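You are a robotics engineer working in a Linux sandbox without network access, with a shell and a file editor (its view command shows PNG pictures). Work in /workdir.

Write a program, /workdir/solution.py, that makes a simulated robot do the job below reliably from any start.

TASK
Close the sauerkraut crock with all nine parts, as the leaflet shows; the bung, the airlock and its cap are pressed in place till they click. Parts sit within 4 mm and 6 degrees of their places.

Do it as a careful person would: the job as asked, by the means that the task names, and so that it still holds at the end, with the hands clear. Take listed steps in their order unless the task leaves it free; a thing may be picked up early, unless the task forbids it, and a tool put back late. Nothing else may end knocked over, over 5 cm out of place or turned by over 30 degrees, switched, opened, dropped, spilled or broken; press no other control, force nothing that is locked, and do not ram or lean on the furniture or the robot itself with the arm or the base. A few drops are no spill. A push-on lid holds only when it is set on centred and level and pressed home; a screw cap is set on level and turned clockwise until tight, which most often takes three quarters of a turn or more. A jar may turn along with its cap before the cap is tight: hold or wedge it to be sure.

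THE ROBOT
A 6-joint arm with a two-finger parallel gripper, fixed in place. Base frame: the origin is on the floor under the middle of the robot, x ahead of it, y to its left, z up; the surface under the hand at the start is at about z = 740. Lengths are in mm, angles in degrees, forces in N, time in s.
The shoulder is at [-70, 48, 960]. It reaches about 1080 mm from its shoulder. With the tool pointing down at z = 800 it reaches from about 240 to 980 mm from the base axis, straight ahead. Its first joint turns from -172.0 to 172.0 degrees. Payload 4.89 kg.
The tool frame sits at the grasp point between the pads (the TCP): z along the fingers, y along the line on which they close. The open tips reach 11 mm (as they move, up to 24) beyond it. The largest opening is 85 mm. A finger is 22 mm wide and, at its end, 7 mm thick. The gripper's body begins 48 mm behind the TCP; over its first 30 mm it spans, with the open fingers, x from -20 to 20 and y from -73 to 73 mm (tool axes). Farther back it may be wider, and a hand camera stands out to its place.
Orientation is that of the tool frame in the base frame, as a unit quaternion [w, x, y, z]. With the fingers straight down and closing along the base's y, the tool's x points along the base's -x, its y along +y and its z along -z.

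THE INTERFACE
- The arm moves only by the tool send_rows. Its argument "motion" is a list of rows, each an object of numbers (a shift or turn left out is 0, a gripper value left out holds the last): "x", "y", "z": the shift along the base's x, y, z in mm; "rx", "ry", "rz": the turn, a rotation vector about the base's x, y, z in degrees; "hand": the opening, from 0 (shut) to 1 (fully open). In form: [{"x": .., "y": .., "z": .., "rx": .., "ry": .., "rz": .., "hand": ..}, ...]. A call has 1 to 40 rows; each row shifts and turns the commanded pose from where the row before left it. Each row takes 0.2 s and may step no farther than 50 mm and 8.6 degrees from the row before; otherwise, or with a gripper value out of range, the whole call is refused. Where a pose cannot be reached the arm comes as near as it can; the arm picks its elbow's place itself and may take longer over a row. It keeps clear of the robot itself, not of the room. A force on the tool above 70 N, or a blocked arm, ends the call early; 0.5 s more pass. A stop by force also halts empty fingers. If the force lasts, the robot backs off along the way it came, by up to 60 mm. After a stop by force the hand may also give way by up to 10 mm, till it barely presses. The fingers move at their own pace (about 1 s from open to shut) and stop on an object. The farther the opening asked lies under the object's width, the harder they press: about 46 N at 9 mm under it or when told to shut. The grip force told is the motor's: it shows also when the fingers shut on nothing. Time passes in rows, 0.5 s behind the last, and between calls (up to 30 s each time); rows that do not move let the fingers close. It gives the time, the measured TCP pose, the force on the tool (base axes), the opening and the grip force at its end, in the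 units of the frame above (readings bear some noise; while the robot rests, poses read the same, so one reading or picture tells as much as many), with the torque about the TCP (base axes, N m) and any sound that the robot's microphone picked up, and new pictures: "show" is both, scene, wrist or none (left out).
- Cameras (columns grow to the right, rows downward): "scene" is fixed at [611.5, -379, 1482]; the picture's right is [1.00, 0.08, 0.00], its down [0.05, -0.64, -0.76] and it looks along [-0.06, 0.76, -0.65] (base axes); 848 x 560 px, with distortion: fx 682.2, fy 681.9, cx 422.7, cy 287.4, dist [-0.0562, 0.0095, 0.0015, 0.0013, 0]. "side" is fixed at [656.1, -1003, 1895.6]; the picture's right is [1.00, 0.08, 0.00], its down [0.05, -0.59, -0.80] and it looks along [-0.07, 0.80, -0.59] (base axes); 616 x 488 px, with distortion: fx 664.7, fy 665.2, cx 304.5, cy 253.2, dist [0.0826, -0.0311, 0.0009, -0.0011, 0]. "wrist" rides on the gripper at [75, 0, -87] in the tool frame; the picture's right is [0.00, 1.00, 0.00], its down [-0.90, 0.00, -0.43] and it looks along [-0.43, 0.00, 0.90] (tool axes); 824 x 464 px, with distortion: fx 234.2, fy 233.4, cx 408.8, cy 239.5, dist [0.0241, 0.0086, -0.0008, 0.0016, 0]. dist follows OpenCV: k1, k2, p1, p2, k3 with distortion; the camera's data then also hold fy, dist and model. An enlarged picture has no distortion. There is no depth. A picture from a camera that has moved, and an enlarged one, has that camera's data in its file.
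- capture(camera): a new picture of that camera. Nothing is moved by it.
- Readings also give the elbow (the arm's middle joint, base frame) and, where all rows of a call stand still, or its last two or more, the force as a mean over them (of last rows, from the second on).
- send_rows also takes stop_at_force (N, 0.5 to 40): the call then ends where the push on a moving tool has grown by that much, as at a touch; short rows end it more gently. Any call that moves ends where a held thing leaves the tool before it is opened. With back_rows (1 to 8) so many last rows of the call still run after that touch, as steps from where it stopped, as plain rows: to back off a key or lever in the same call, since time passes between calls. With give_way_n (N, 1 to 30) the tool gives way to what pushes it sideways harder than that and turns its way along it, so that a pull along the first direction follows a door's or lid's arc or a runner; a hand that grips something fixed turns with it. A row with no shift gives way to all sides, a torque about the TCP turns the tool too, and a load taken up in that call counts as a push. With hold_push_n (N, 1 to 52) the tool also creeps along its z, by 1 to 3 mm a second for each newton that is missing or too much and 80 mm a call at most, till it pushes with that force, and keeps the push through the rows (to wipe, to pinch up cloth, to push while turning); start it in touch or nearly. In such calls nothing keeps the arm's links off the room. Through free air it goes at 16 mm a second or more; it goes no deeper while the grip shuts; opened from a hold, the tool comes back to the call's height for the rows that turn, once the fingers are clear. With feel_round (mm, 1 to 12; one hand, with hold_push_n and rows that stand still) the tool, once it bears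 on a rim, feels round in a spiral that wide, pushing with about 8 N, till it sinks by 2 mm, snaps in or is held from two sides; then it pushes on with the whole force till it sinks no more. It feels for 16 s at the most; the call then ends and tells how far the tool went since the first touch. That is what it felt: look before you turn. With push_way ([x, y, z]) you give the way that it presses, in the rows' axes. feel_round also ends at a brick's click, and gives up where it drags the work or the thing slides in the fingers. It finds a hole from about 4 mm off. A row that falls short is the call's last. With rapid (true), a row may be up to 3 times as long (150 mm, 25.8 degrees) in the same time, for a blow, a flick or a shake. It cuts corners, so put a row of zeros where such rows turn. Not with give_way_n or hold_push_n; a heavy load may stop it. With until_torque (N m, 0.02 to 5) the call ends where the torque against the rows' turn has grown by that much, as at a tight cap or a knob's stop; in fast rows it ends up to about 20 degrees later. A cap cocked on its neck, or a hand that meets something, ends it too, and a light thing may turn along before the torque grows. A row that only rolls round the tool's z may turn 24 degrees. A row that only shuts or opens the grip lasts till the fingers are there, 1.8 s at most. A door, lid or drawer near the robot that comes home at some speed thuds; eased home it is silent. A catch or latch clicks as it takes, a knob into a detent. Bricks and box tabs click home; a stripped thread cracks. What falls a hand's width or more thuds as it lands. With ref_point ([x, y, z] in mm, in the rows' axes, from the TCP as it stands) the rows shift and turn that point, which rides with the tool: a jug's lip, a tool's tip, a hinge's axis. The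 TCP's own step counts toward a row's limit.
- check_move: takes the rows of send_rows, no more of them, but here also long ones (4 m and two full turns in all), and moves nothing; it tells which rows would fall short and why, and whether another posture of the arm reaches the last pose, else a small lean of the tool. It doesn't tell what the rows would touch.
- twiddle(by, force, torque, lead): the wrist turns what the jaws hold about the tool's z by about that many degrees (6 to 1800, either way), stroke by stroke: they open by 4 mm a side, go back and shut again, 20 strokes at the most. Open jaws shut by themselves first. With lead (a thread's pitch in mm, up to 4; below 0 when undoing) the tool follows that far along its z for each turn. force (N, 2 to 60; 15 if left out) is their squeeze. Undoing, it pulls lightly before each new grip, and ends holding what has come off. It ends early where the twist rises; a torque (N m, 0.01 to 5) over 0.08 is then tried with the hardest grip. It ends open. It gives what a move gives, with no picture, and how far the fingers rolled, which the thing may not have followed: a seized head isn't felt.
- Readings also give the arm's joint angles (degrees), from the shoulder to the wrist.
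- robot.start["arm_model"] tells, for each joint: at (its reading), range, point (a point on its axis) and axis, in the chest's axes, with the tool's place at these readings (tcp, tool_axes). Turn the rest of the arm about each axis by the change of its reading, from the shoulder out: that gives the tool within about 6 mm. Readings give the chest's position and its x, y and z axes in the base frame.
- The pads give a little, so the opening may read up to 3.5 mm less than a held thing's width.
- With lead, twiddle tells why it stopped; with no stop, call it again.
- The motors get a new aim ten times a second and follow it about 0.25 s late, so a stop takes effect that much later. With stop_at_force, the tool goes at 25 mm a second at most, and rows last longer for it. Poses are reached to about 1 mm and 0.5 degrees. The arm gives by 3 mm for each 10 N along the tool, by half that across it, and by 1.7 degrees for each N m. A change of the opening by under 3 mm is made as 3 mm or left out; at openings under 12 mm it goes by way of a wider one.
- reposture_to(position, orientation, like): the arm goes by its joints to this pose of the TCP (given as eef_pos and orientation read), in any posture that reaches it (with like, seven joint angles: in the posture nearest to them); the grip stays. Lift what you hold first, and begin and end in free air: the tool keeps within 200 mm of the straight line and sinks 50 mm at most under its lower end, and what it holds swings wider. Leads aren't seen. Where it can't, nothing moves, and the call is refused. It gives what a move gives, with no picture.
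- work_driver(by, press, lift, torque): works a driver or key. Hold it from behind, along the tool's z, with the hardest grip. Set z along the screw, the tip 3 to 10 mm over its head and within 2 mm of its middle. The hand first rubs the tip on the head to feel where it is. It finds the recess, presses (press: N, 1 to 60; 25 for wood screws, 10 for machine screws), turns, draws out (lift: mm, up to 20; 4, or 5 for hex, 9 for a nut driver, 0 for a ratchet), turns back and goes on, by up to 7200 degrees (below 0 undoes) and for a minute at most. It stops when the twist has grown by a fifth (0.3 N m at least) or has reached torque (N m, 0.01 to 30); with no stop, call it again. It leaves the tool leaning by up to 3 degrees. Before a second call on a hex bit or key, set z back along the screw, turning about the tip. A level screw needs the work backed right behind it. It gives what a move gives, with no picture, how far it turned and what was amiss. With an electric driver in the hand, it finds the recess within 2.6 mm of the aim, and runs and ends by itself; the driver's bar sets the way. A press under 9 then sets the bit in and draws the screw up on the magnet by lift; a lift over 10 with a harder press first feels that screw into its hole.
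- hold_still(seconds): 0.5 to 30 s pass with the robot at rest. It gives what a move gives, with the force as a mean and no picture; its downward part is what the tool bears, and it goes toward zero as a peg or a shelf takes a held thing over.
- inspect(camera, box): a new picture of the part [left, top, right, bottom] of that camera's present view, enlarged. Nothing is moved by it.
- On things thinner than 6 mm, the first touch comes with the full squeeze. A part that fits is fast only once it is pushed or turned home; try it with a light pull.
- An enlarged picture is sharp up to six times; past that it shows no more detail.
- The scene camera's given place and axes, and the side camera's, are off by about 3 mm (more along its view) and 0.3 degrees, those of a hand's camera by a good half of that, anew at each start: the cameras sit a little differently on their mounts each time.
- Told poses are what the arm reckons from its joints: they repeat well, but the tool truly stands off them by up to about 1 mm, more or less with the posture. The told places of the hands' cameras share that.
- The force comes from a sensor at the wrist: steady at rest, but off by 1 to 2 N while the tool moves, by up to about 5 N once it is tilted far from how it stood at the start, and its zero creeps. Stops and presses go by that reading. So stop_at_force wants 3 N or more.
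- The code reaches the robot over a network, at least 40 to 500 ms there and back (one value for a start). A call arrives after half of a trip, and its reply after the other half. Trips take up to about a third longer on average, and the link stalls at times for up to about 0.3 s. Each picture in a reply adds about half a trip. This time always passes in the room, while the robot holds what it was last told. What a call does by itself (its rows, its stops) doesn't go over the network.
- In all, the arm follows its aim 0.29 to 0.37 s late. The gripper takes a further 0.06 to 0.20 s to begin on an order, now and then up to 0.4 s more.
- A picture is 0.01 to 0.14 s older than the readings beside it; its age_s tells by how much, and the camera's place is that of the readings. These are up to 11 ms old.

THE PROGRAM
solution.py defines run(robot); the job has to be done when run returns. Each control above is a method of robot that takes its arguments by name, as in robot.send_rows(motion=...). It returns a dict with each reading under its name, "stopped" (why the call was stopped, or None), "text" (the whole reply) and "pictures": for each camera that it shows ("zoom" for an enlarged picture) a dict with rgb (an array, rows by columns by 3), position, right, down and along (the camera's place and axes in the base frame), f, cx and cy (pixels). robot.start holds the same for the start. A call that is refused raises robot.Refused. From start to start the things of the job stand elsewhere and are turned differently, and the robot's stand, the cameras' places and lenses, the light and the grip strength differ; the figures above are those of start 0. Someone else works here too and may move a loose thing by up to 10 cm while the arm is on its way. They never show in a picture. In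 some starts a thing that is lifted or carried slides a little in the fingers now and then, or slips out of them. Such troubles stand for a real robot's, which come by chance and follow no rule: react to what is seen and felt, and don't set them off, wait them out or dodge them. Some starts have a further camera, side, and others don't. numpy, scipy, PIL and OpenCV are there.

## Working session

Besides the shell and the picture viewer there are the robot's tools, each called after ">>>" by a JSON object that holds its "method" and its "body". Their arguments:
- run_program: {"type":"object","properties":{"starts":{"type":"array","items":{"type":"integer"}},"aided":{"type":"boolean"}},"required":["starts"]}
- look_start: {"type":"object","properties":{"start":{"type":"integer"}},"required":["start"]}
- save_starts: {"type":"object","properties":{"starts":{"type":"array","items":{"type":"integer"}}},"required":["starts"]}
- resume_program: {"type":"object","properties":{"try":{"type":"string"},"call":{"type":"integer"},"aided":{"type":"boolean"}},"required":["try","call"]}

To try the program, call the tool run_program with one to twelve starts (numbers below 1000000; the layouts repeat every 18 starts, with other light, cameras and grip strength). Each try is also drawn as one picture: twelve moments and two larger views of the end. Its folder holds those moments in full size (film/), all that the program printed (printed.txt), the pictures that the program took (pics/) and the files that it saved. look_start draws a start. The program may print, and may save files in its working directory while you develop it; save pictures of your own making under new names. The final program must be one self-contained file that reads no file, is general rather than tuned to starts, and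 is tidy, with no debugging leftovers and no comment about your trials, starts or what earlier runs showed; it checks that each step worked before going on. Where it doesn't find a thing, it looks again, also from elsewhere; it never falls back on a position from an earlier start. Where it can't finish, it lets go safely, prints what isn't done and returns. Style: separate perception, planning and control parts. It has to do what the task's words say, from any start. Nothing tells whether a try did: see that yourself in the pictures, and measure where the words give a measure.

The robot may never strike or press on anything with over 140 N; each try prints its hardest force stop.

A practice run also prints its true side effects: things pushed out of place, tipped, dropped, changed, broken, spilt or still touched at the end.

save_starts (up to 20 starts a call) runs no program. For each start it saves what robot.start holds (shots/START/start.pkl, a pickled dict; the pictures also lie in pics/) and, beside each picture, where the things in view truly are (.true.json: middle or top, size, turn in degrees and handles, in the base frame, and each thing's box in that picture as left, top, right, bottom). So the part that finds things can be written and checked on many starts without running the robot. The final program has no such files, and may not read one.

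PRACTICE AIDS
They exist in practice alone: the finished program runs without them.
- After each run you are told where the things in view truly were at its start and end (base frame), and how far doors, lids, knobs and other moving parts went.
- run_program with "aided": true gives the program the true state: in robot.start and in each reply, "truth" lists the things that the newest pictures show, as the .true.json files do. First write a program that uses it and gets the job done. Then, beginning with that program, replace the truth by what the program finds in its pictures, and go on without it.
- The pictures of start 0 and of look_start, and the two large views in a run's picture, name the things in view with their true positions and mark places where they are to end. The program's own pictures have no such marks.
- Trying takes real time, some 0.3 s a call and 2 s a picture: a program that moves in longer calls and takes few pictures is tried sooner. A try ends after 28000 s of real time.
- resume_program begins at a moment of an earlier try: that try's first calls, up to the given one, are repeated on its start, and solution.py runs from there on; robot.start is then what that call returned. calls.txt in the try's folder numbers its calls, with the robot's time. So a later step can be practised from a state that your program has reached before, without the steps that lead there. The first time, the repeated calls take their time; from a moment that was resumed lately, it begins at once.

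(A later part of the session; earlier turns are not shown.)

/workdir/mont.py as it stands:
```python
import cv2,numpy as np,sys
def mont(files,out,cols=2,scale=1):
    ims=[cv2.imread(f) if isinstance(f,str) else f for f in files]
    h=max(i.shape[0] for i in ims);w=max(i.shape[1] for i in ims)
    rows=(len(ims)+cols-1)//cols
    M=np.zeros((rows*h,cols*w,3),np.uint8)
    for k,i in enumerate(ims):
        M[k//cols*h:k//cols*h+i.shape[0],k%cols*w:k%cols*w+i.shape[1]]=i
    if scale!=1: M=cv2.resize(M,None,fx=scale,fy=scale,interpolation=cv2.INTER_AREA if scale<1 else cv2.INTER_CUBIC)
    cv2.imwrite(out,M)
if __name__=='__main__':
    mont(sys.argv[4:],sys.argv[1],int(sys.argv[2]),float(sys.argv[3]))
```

View /workdir/v/a.png

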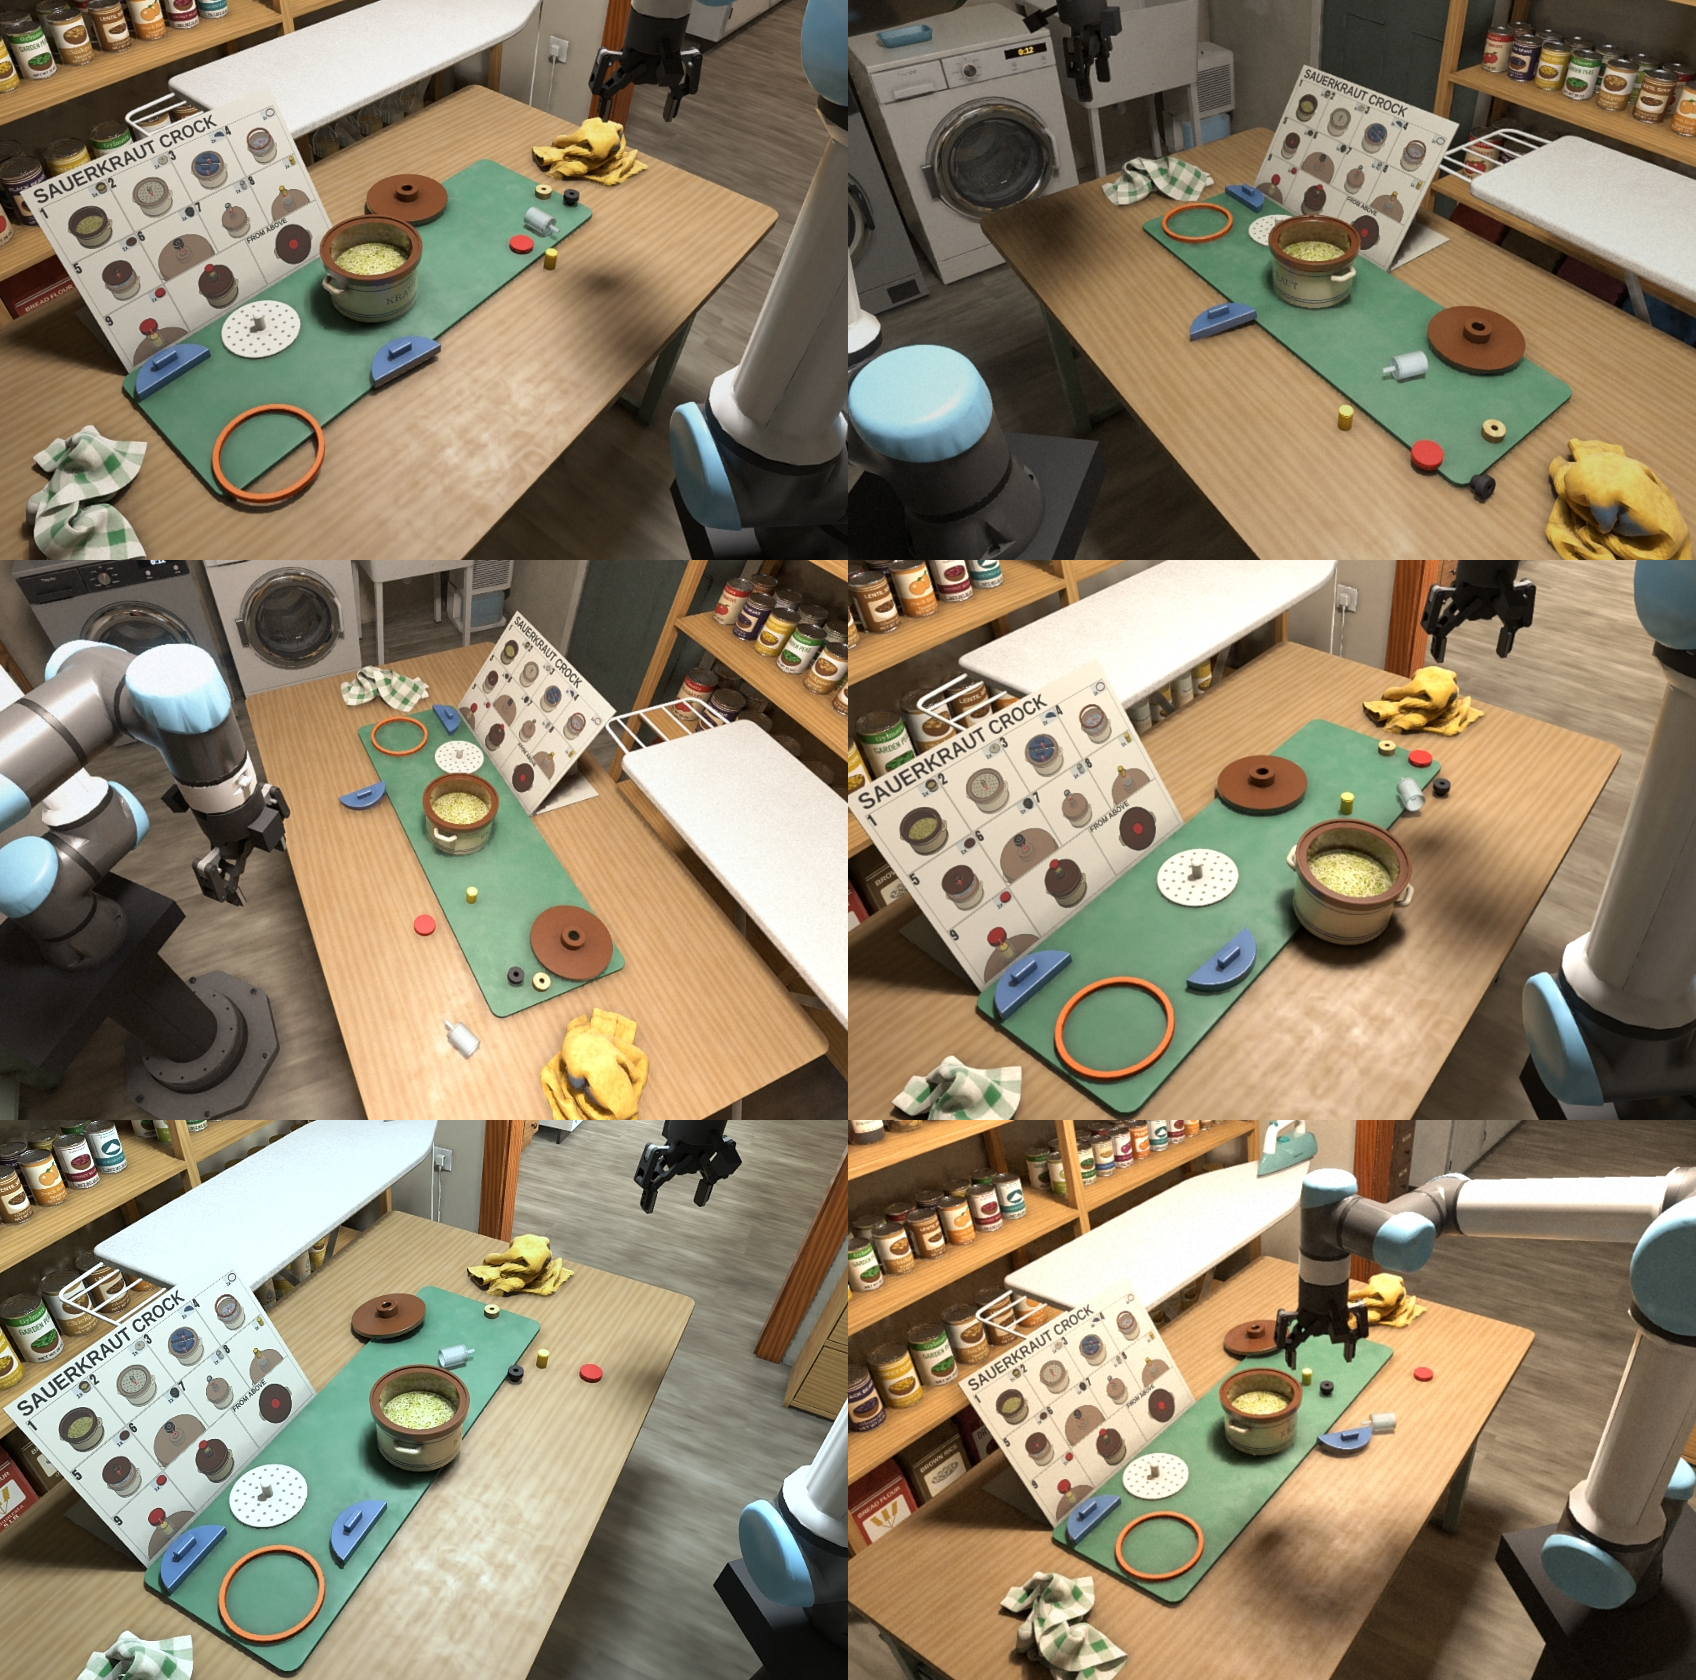

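View /workdir/v/b.png

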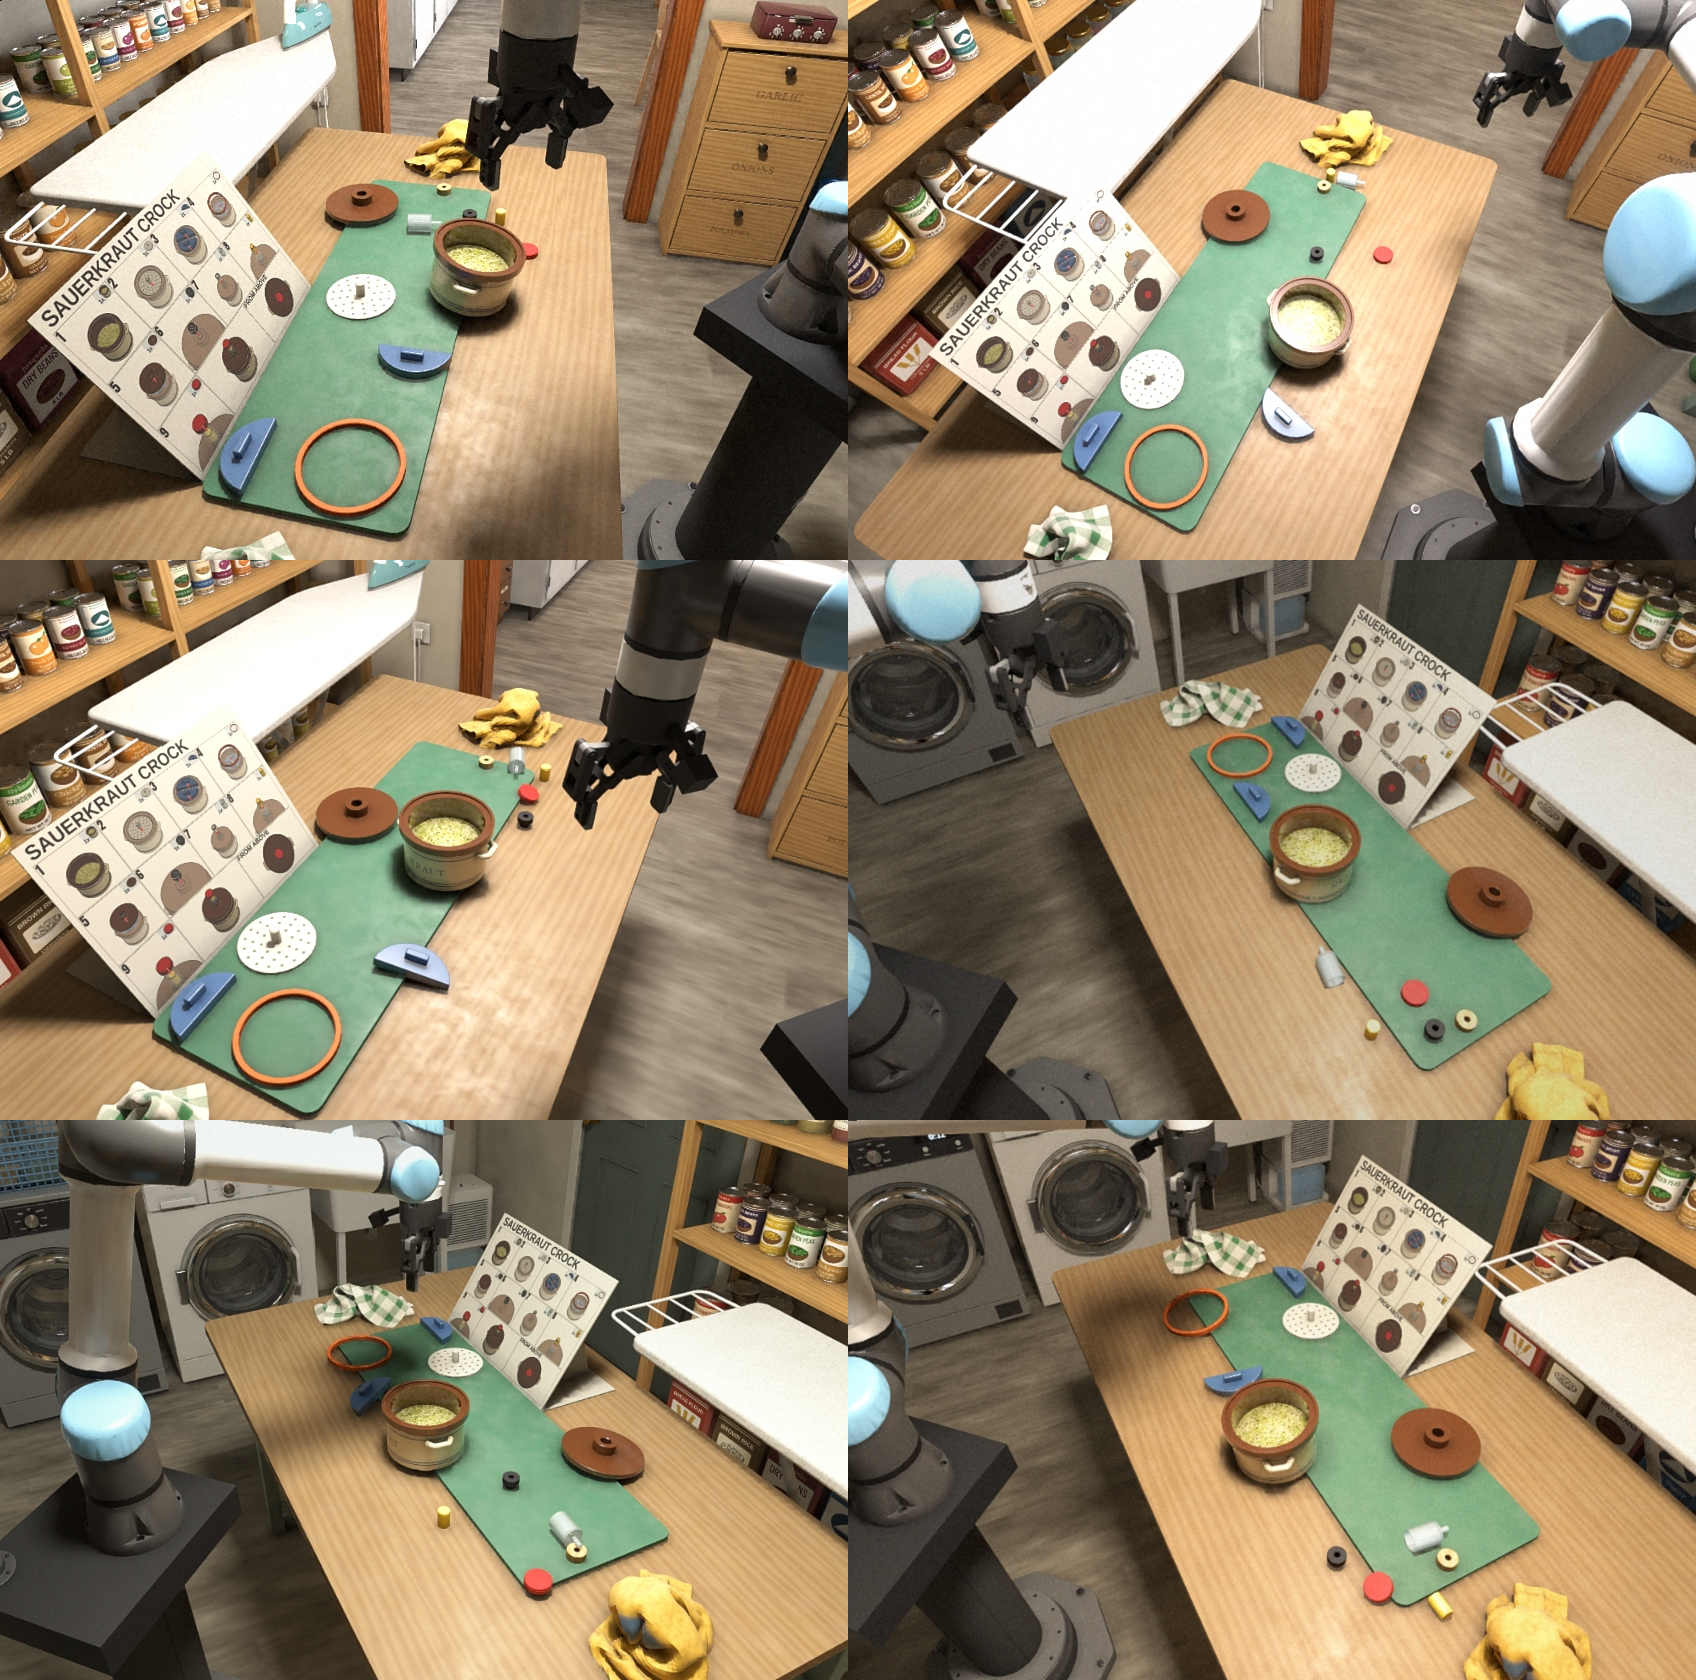

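View /workdir/v/c.png

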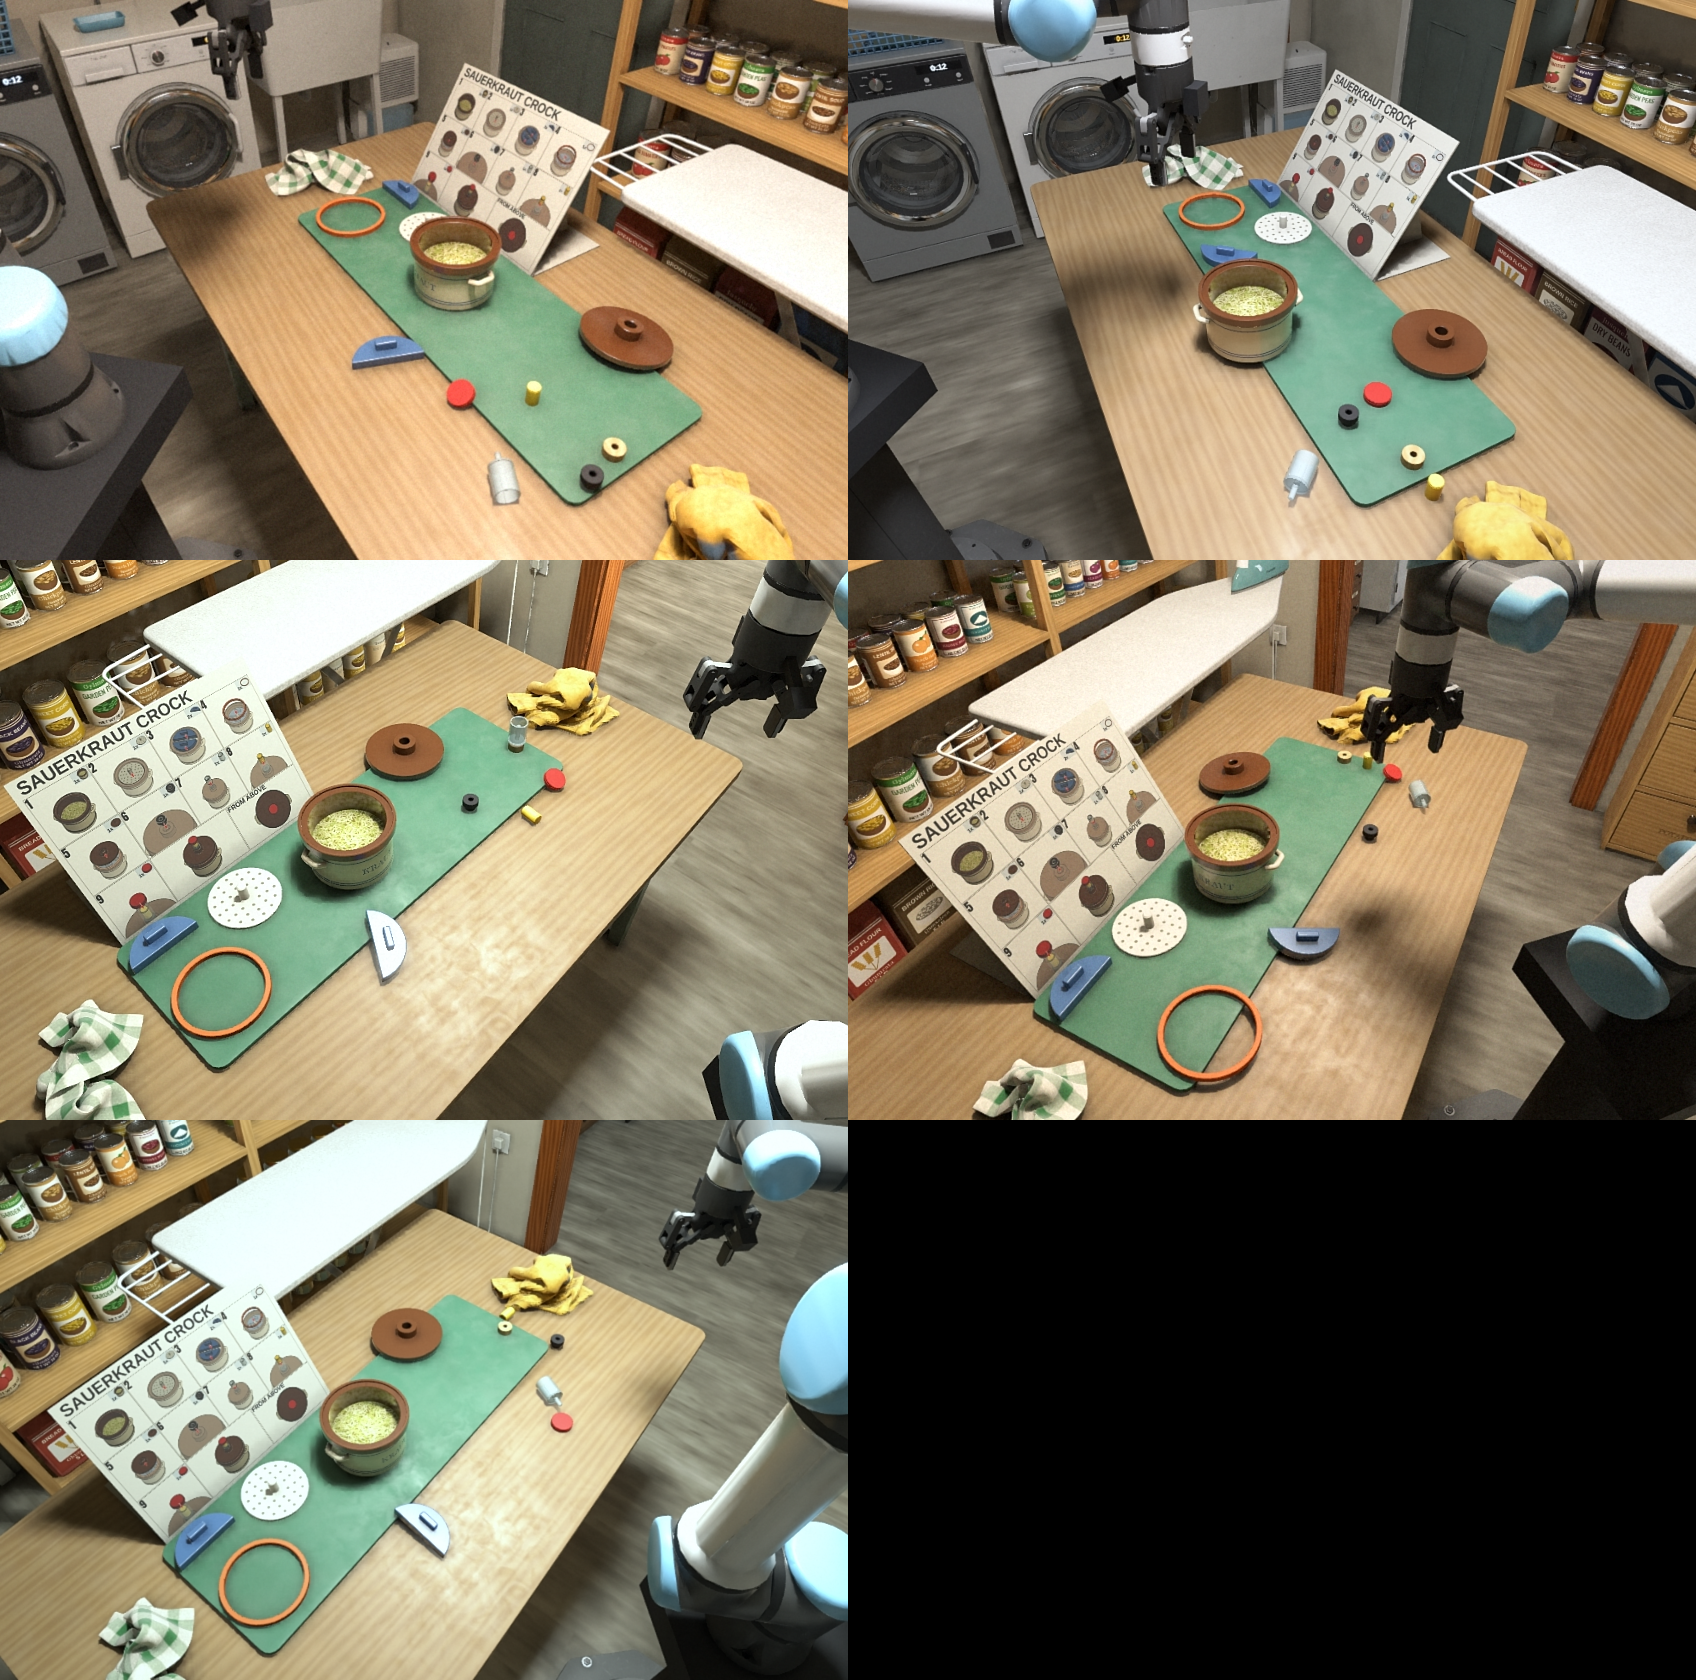

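```bash
cd /workdir; python3 - <<'E'
import json,pickle
for s in range(18):
    st=pickle.load(open(f'shots/{s}/start.pkl','rb'))
    print('---',s,st['eef_pos'],st['orientation'],st['joint angles'],st['pictures']['scene']['position'],list(st['pictures']))
    T={}
    for c in st['pictures']:
        for t in json.load(open(f'shots/{s}/pics/000_{c}.true.json'))['things']:
            T[(t['name'],tuple(t.get('centre',[])))]=t
    o=[]
    for k,t in sorted(T.items()):
        if 'size' in t: o.append(f"{t['name'].split()[-1]} {[int(a) for a in t['centre']]} y{int(t['yaw'])} t{t['tilt']}")
        else: o.append(str(t) if s<2 else t['name'])
    print('; '.join(o))
E
```

```text
--- 0 [101.2, 501.7, 1030.0] [0.0, 0.0, 1.0, 0.0] [69.9, 1.3, 0.0, 105.4, 106.8, 90.0, 69.9] [ 611.5 -379.  1482. ] ['scene', 'wrist', 'side']
airlock [702, 332, 770] y140 t90; cap [740, 153, 752] y-73 t18; float [658, 289, 769] y-153 t0; lid [948, 345, 770] y-25 t0; seal [348, 595, 757] y-172 t0; weight [391, 814, 769] y80 t0; weight [603, 550, 769] y-11 t0; plate [515, 699, 770] y-45 t0; bung [852, 128, 752] y-116 t0; crock [521, 354, 800] y-143 t7
--- 1 [576.8, 135.4, 1049.8] [0.0, 0.0, 1.0, -0.001] [0.2, 4.9, 0.0, 98.7, 103.6, 90.1, 0.2] [-279.8  456.2 1515.5] ['scene', 'wrist', 'side']
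airlock [683, 219, 770] y-139 t90; cap [637, 265, 758] y166 t0; float [597, 219, 757] y94 t0; lid [775, 468, 770] y-126 t0; seal [218, 653, 757] y-122 t0; weight [366, 826, 769] y-45 t0; weight [379, 481, 769] y-55 t0; plate [444, 699, 770] y-45 t0; bung [768, 153, 764] y113 t0; crock [523, 523, 804] y-45 t0; {'name': 'yellow t-shirt', 'centre': [925.0, 81.0, 772.0], 'corners': [[960.0, -27.0, 744.0], [974.0, 197.0, 748.0], [886.0, 182.0, 742.0], [904.0, -40.0, 744.0]], 'top_z': 851.0, 'own_corners': [[984.0, 28.0, 741.0], [927.0, 73.0, 741.0], [959.0, 185.0, 741.0], [909.0, -12.0, 741.0]], 'lies_open': 0.2, 'neck': [881.0, 156.0, 745.0], 'box': [404, 142, 475, 187]}
--- 2 [45.6, 608.2, 1097.0] [0.0, 0.0, 1.0, 0.0] [78.6, 14.0, 0.0, 80.9, 94.9, 90.0, 78.6] [ 448.  -378.6 1455.9] ['scene', 'wrist', 'side']
airlock [568, 345, 770] y-66 t90; cap [594, 188, 758] y20 t0; float [483, 243, 757] y15 t0; lid [691, 431, 770] y-106 t0; seal [166, 746, 757] y-45 t0; weight [260, 861, 769] y-45 t0; weight [264, 446, 763] y29 t8; plate [338, 734, 770] y-45 t0; bung [661, 149, 754] y-139 t73; crock [417, 559, 804] y-45 t0
--- 3 [474.3, 104.9, 1117.5] [0.0, 0.0, 1.0, 0.0] [-4.1, -11.7, 0.0, 104.1, 92.5, 90.0, -4.1] [ 819.2 -156.3 1662.9] ['scene', 'wrist', 'side']
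airlock [763, 126, 758] y67 t90; cap [622, 303, 746] y33 t0; float [687, 391, 769] y-106 t0; lid [896, 373, 770] y-67 t0; seal [343, 781, 757] y-45 t0; weight [363, 550, 762] y-134 t8; weight [437, 897, 769] y-45 t0; plate [515, 769, 770] y-45 t0; bung [819, 262, 764] y139 t0; crock [597, 550, 804] y87 t0
--- 4 [609.3, 77.2, 1066.4] [0.0, 0.0, 1.0, 0.0] [-6.0, 7.2, 0.0, 93.6, 100.7, 90.0, -6.0] [-238.6  504.3 1521.2] ['scene', 'wrist', 'side']
airlock [688, 102, 770] y-88 t90; cap [791, 44, 758] y73 t0; float [672, 214, 769] y-109 t0; lid [761, 342, 770] y167 t0; seal [307, 605, 757] y-45 t0; weight [375, 450, 769] y131 t0; weight [401, 720, 769] y-45 t0; plate [556, 476, 770] y68 t0; bung [706, 33, 752] y41 t0; crock [459, 271, 800] y58 t7
--- 5 [602.2, 48.7, 1102.9] [0.0, 0.0, 1.0, 0.0] [-9.1, 5.1, 0.0, 90.5, 95.6, 90.0, -9.1] [-166.1  656.1 1567.1] ['scene', 'wrist', 'side']
airlock [707, 350, 770] y5 t90; cap [616, 111, 746] y23 t0; float [667, 191, 757] y-13 t0; lid [871, 449, 770] y-16 t11; seal [307, 746, 757] y-45 t0; weight [384, 617, 769] y-45 t0; weight [401, 861, 769] y-45 t0; plate [479, 734, 770] y-45 t0; bung [644, 255, 752] y-147 t0; crock [531, 473, 804] y-29 t0
--- 6 [389.2, 381.7, 1036.1] [0.0, 0.0, 1.0, 0.0] [33.8, 1.2, 0.0, 104.6, 105.8, 90.0, 33.8] [-515.9  675.8 1684.5] ['scene', 'wrist', 'side']
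airlock [528, 209, 758] y-5 t90; cap [675, 46, 746] y-3 t0; float [696, 311, 769] y86 t0; lid [891, 379, 768] y-54 t9; seal [307, 675, 757] y-45 t0; board [580, 467, 754] y-45 t0; weight [401, 791, 769] y-45 t0; weight [486, 282, 761] y98 t8; plate [479, 663, 770] y-45 t0; bung [651, 279, 764] y-97 t0; crock [558, 443, 804] y-45 t0
--- 7 [232.1, 501.6, 1127.9] [0.0, 0.0, 1.0, 0.0] [56.4, 2.9, 0.0, 89.3, 92.2, 90.0, 56.4] [-216.1  925.9 1451.2] ['scene', 'wrist', 'side']
airlock [657, 355, 770] y150 t90; cap [492, 221, 746] y-55 t0; float [605, 200, 757] y-175 t0; lid [803, 421, 770] y-70 t0; seal [237, 746, 757] y-45 t0; weight [331, 861, 769] y-45 t0; weight [346, 581, 769] y46 t0; plate [539, 567, 770] y69 t0; bung [631, 261, 764] y116 t0; crock [446, 391, 803] y131 t10
--- 8 [621.5, -82.2, 1112.7] [0.0, 0.0, 1.0, 0.0] [-22.0, 8.2, 0.0, 85.6, 93.8, 90.0, -22.0] [  30.   545.6 1740.3] ['scene', 'wrist', 'side']
airlock [867, 58, 758] y-33 t91; cap [643, 78, 746] y-170 t0; float [898, 101, 757] y-44 t0; lid [846, 357, 770] y-16 t0; seal [343, 640, 757] y-45 t0; weight [357, 419, 762] y28 t8; weight [437, 755, 769] y-45 t0; plate [515, 628, 770] y-45 t0; bung [681, 223, 764] y-18 t0; crock [505, 315, 802] y35 t8
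--- 9 [310.0, 346.2, 1101.2] [0.0, -0.001, 1.0, 0.0] [35.9, -11.5, 0.0, 106.4, 94.9, 90.0, 35.8] [-139.1  720.2 1524.7] ['scene', 'wrist', 'side']
airlock [867, 183, 770] y-118 t90; cap [780, 195, 754] y162 t23; float [832, 133, 757] y147 t0; lid [815, 539, 770] y-45 t0; seal [378, 746, 757] y-45 t0; weight [441, 540, 768] y-125 t10; weight [472, 861, 769] y-45 t0; plate [550, 734, 770] y-45 t0; bung [706, 237, 752] y97 t0; crock [639, 424, 804] y-139 t0
--- 10 [182.5, 409.7, 1125.8] [0.0, 0.0, 1.0, 0.0] [55.1, -11.7, 0.0, 102.9, 91.2, 90.0, 55.1] [ 665.5 -145.3 1588.8] ['scene', 'wrist', 'side']
airlock [640, 316, 758] y-147 t90; cap [785, 300, 758] y61 t0; float [728, 222, 757] y-114 t0; lid [896, 516, 768] y-82 t9; seal [343, 781, 757] y-45 t0; weight [419, 653, 769] y-45 t0; weight [437, 897, 769] y-45 t0; plate [515, 769, 770] y-45 t0; bung [819, 242, 764] y-145 t0; crock [573, 499, 804] y65 t0
--- 11 [352.1, 527.5, 1037.0] [0.0, 0.0, 1.0, 0.0] [48.2, 14.6, 0.0, 89.1, 103.7, 90.0, 48.2] [ 761.6 -633.1 1589.8] ['scene', 'wrist', 'side']
airlock [707, 231, 772] y131 t93; cap [680, 127, 758] y128 t0; float [502, 214, 757] y-174 t0; leaflet [509, 806, 873] y-45 t0; lid [729, 475, 768] y110 t8; seal [155, 665, 757] y-33 t0; board [474, 502, 754] y-45 t0; weight [234, 511, 765] y76 t11; weight [295, 826, 769] y-45 t0; plate [373, 699, 770] y-45 t0; bung [588, 332, 764] y-83 t0; crock [410, 388, 804] y-52 t0
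--- 12 [402.1, 457.9, 1086.9] [0.0, 0.0, 1.0, 0.001] [39.7, 9.0, 0.0, 88.4, 97.5, 90.0, 39.7] [ 793.5 -341.3 1566.7] ['scene', 'wrist', 'side']
airlock [868, 196, 770] y-34 t90; cap [812, 94, 754] y-78 t25; float [903, 95, 750] y-134 t90; lid [853, 393, 770] y-133 t0; seal [301, 613, 757] y142 t9; board [650, 467, 754] y-45 t0; weight [463, 425, 765] y-153 t10; weight [472, 791, 769] y-45 t0; plate [550, 663, 770] y-45 t0; bung [742, 122, 752] y-132 t0; crock [585, 293, 801] y116 t7
--- 13 [181.3, 450.6, 1115.7] [0.0, 0.0, 1.0, 0.0] [58.3, -6.0, 0.0, 99.6, 93.7, 90.0, 58.2] [ 631.6 -418.1 1459.1] ['scene', 'wrist', 'side']
airlock [647, 65, 758] y107 t90; cap [573, 196, 756] y101 t29; float [680, 204, 769] y131 t0; lid [826, 367, 768] y81 t9; seal [272, 640, 757] y-45 t0; weight [366, 755, 769] y-45 t0; weight [439, 271, 757] y23 t0; plate [444, 628, 770] y-45 t0; bung [763, 76, 764] y-137 t0; crock [523, 453, 804] y-45 t0
--- 14 [494.2, 395.2, 1061.8] [0.0, 0.0, 1.0, 0.0] [29.1, 11.7, 0.0, 89.0, 100.7, 90.0, 29.1] [ 878.1 -291.  1452.4] ['scene', 'wrist', 'side']
airlock [762, 157, 758] y-92 t90; cap [833, 335, 758] y106 t0; float [936, 201, 757] y-152 t0; lid [907, 477, 770] y-105 t0; seal [378, 746, 757] y-45 t0; board [650, 538, 754] y-45 t0; weight [472, 861, 769] y-45 t0; weight [480, 583, 769] y-175 t0; plate [550, 734, 770] y-45 t0; bung [801, 274, 764] y104 t0; crock [599, 402, 804] y-144 t0
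--- 15 [438.5, 131.8, 1128.3] [0.001, 0.0, 1.0, 0.0] [-0.3, -15.7, 0.0, 105.5, 90.0, 90.0, -0.3] [-157.3  537.1 1634. ] ['scene', 'wrist', 'side']
airlock [831, 308, 786] y-45 t0; cap [735, 245, 755] y58 t28; float [648, 303, 751] y-52 t90; lid [820, 532, 770] y23 t0; seal [308, 817, 757] y-45 t0; weight [382, 565, 764] y-167 t10; weight [402, 932, 769] y-45 t0; plate [479, 805, 770] y-45 t0; bung [669, 414, 764] y-112 t0; crock [559, 629, 804] y-45 t0
--- 16 [391.0, 250.4, 1028.9] [0.0, 0.0, 1.0, 0.001] [18.2, -11.5, 0.0, 117.1, 105.6, 89.9, 18.2] [-253.   670.4 1511.6] ['scene', 'wrist', 'side']
airlock [582, 70, 758] y77 t90; cap [681, 85, 755] y44 t25; float [721, 128, 769] y-147 t0; lid [778, 416, 768] y-108 t9; seal [192, 614, 757] y91 t0; board [509, 467, 754] y-45 t0; weight [297, 430, 763] y78 t9; weight [331, 791, 769] y-45 t0; plate [409, 663, 770] y-45 t0; bung [514, 217, 752] y57 t0; crock [483, 499, 804] y-132 t0
--- 17 [560.2, -7.0, 1083.4] [0.0, -0.001, 1.0, 0.001] [-16.4, -0.7, 0.0, 99.4, 98.6, 89.9, -16.5] [-163.7  531.1 1690.9] ['scene', 'wrist', 'side']
airlock [566, 180, 758] y108 t90; cap [500, 175, 746] y154 t0; float [815, 219, 751] y43 t90; lid [767, 455, 770] y-70 t0; seal [237, 746, 757] y-45 t0; weight [308, 466, 763] y-140 t8; weight [331, 861, 769] y-45 t0; plate [409, 734, 770] y-45 t0; bung [712, 129, 752] y128 t0; crock [488, 559, 804] y-45 t0
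```

```bash
cd /workdir; cat > solution.py <<'E'
import numpy as np, cv2
def run(robot):
    print(robot.start.get('truth'))
    boxes=[[10,190,190,320],[130,130,310,260],[60,270,240,400],[170,210,350,340],[90,330,270,460],[420,240,590,400],[480,160,640,280],[340,180,480,280],[110,360,430,540]]
    for b in boxes:
        r=robot.inspect(camera='scene',box=b)
    print(r['text'], {k:v for k,v in r['pictures']['zoom'].items() if k!='rgb'}, r['pictures']['zoom']['rgb'].shape)
E
```

```text
(no output)
```

>>> {"method": "run_program", "body": {"starts": [4], "aided": true}}

```text
start 4: the program ran to its end; ended at 5 s after 9 calls; force stops 0; side effects: none; picture: runs/002_start4/film.png
truly, at the start (base frame, mm): sauerkraut crock middle [459.0, 271.0, 800.0], turned 58.0 degrees; press plate middle [556.0, 476.0, 770.0], turned 68.0 degrees; half-moon weight middle [375.0, 450.0, 769.0], turned 131.0 degrees; half-moon weight middle [401.0, 720.0, 769.0], turned -45.0 degrees; crock seal middle [307.0, 605.0, 757.0], turned -45.0 degrees; crock lid middle [761.0, 342.0, 770.0], turned 167.0 degrees; airlock float middle [672.0, 214.0, 769.0], turned -109.0 degrees; rubber bung middle [706.0, 33.0, 752.0], turned 41.0 degrees; airlock middle [688.0, 102.0, 770.0], turned -88.0 degrees; airlock cap middle [791.0, 44.0, 758.0], turned 73.0 degrees
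truly, at the end (base frame, mm): sauerkraut crock middle [459.0, 271.0, 800.0], turned 58.0 degrees; press plate middle [556.0, 476.0, 770.0], turned 68.0 degrees; half-moon weight middle [375.0, 450.0, 769.0], turned 131.0 degrees; half-moon weight middle [401.0, 720.0, 769.0], turned -45.0 degrees; crock seal middle [307.0, 605.0, 757.0], turned -45.0 degrees; crock lid middle [761.0, 342.0, 770.0], turned 167.0 degrees; airlock float middle [672.0, 214.0, 769.0], turned -109.0 degrees; rubber bung middle [706.0, 33.0, 752.0], turned 41.0 degrees; airlock middle [688.0, 102.0, 770.0], turned -88.0 degrees; airlock cap middle [791.0, 44.0, 758.0], turned 73.0 degrees
[{'name': 'sauerkraut crock', 'centre': [459.0, 271.0, 800.0], 'size': [188.0, 160.0, 104.0], 'yaw': 58.0, 'tilt': 7, 'foot_top_z': [735.0, 865.0]}, {'name': 'press plate', 'centre': [556.0, 476.0, 770.0], 'size': [123.0, 123.0, 36.0], 'yaw': 68.0, 'tilt': 0, 'foot_top_z': [752.0, 788.0]}, {'name': 'half-moon weight', 'centre': [375.0, 450.0, 769.0], 'size': [120.0, 51.0, 34.0], 'yaw': 131.0, 'tilt': 0, 'foot_top_z': [752.0, 786.0]}, {'name': 'half-moon weight', 'centre': [401.0, 720.0, 769.0], 'size': [120.0, 51.0, 34.0], 'yaw': -45.0, 'tilt': 0, 'foot_top_z': [752.0, 786.0]}, {'name': 'crock seal', 'centre': [307.0, 605.0, 757.0], 'size': [147.0, 147.0, 11.0], 'yaw': -45.0, 'tilt': 0, 'foot_top_z': [752.0, 763.0]}, {'name': 'crock lid', 'centre': [761.0, 342.0, 770.0], 'size': [156.0, 156.0, 37.0], 'yaw': 167.0, 'tilt': 0, 'foot_top_z': [752.0, 789.0]}, {'name': 'airlock float', 'centre': [672.0, 214.0, 769.0], 'size': [21.0, 21.0, 34.0], 'yaw': -109.0, 'tilt': 0, 'foot_top_z': [752.0, 786.0]}, {'name': 'rubber bung', 'centre': [706.0, 33.0, 752.0], 'size': [30.0, 30.0, 24.0], 'yaw': 41.0, 'tilt': 0, 'foot_top_z':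 [740.0, 764.0]}, {'name': 'airlock', 'centre': [688.0, 102.0, 770.0], 'size': [36.0, 36.0, 68.0], 'yaw': -88.0, 'tilt': 90, 'foot_top_z': [752.0, 788.0]}, {'name': 'airlock cap', 'centre': [791.0, 44.0, 758.0], 'size': [43.0, 43.0, 12.0], 'yaw': 73.0, 'tilt': 0, 'foot_top_z': [752.0, 764.0]}]
2.60 times; it has an f, cx and cy of its own {'position': array([-238.6,  504.3, 1521.2]), 'right': array([-0.1777, -0.9841,  0.    ]), 'down': array([-0.6613,  0.1194, -0.7405]), 'along': array([ 0.7288, -0.1316, -0.672 ]), 'f': 1883.7, 'cx': 829.0, 'cy': -146.2, 'age_s': 0.049} (565, 848, 3)
```

```bash
cd /workdir; ls runs/002_start4 runs/002_start4/pics; P=runs/002_start4/pics; python3 mont.py v/a.png 2 1 $(ls $P/*zoom.png | head -5);  python3 mont.py v/b.png 2 1 $(ls $P/*zoom.png | tail -4)
```

```text
runs/002_start4:
calls.txt
film
film.png
pics
printed.txt
solution.py

runs/002_start4/pics:
000_scene.json
000_scene.png
000_side.json
000_side.png
000_wrist.json
000_wrist.png
001_zoom.json
001_zoom.png
002_zoom.json
002_zoom.png
003_zoom.json
003_zoom.png
004_zoom.json
004_zoom.png
005_zoom.json
005_zoom.png
006_zoom.json
006_zoom.png
007_zoom.json
007_zoom.png
008_zoom.json
008_zoom.png
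009_zoom.json
009_zoom.png
```

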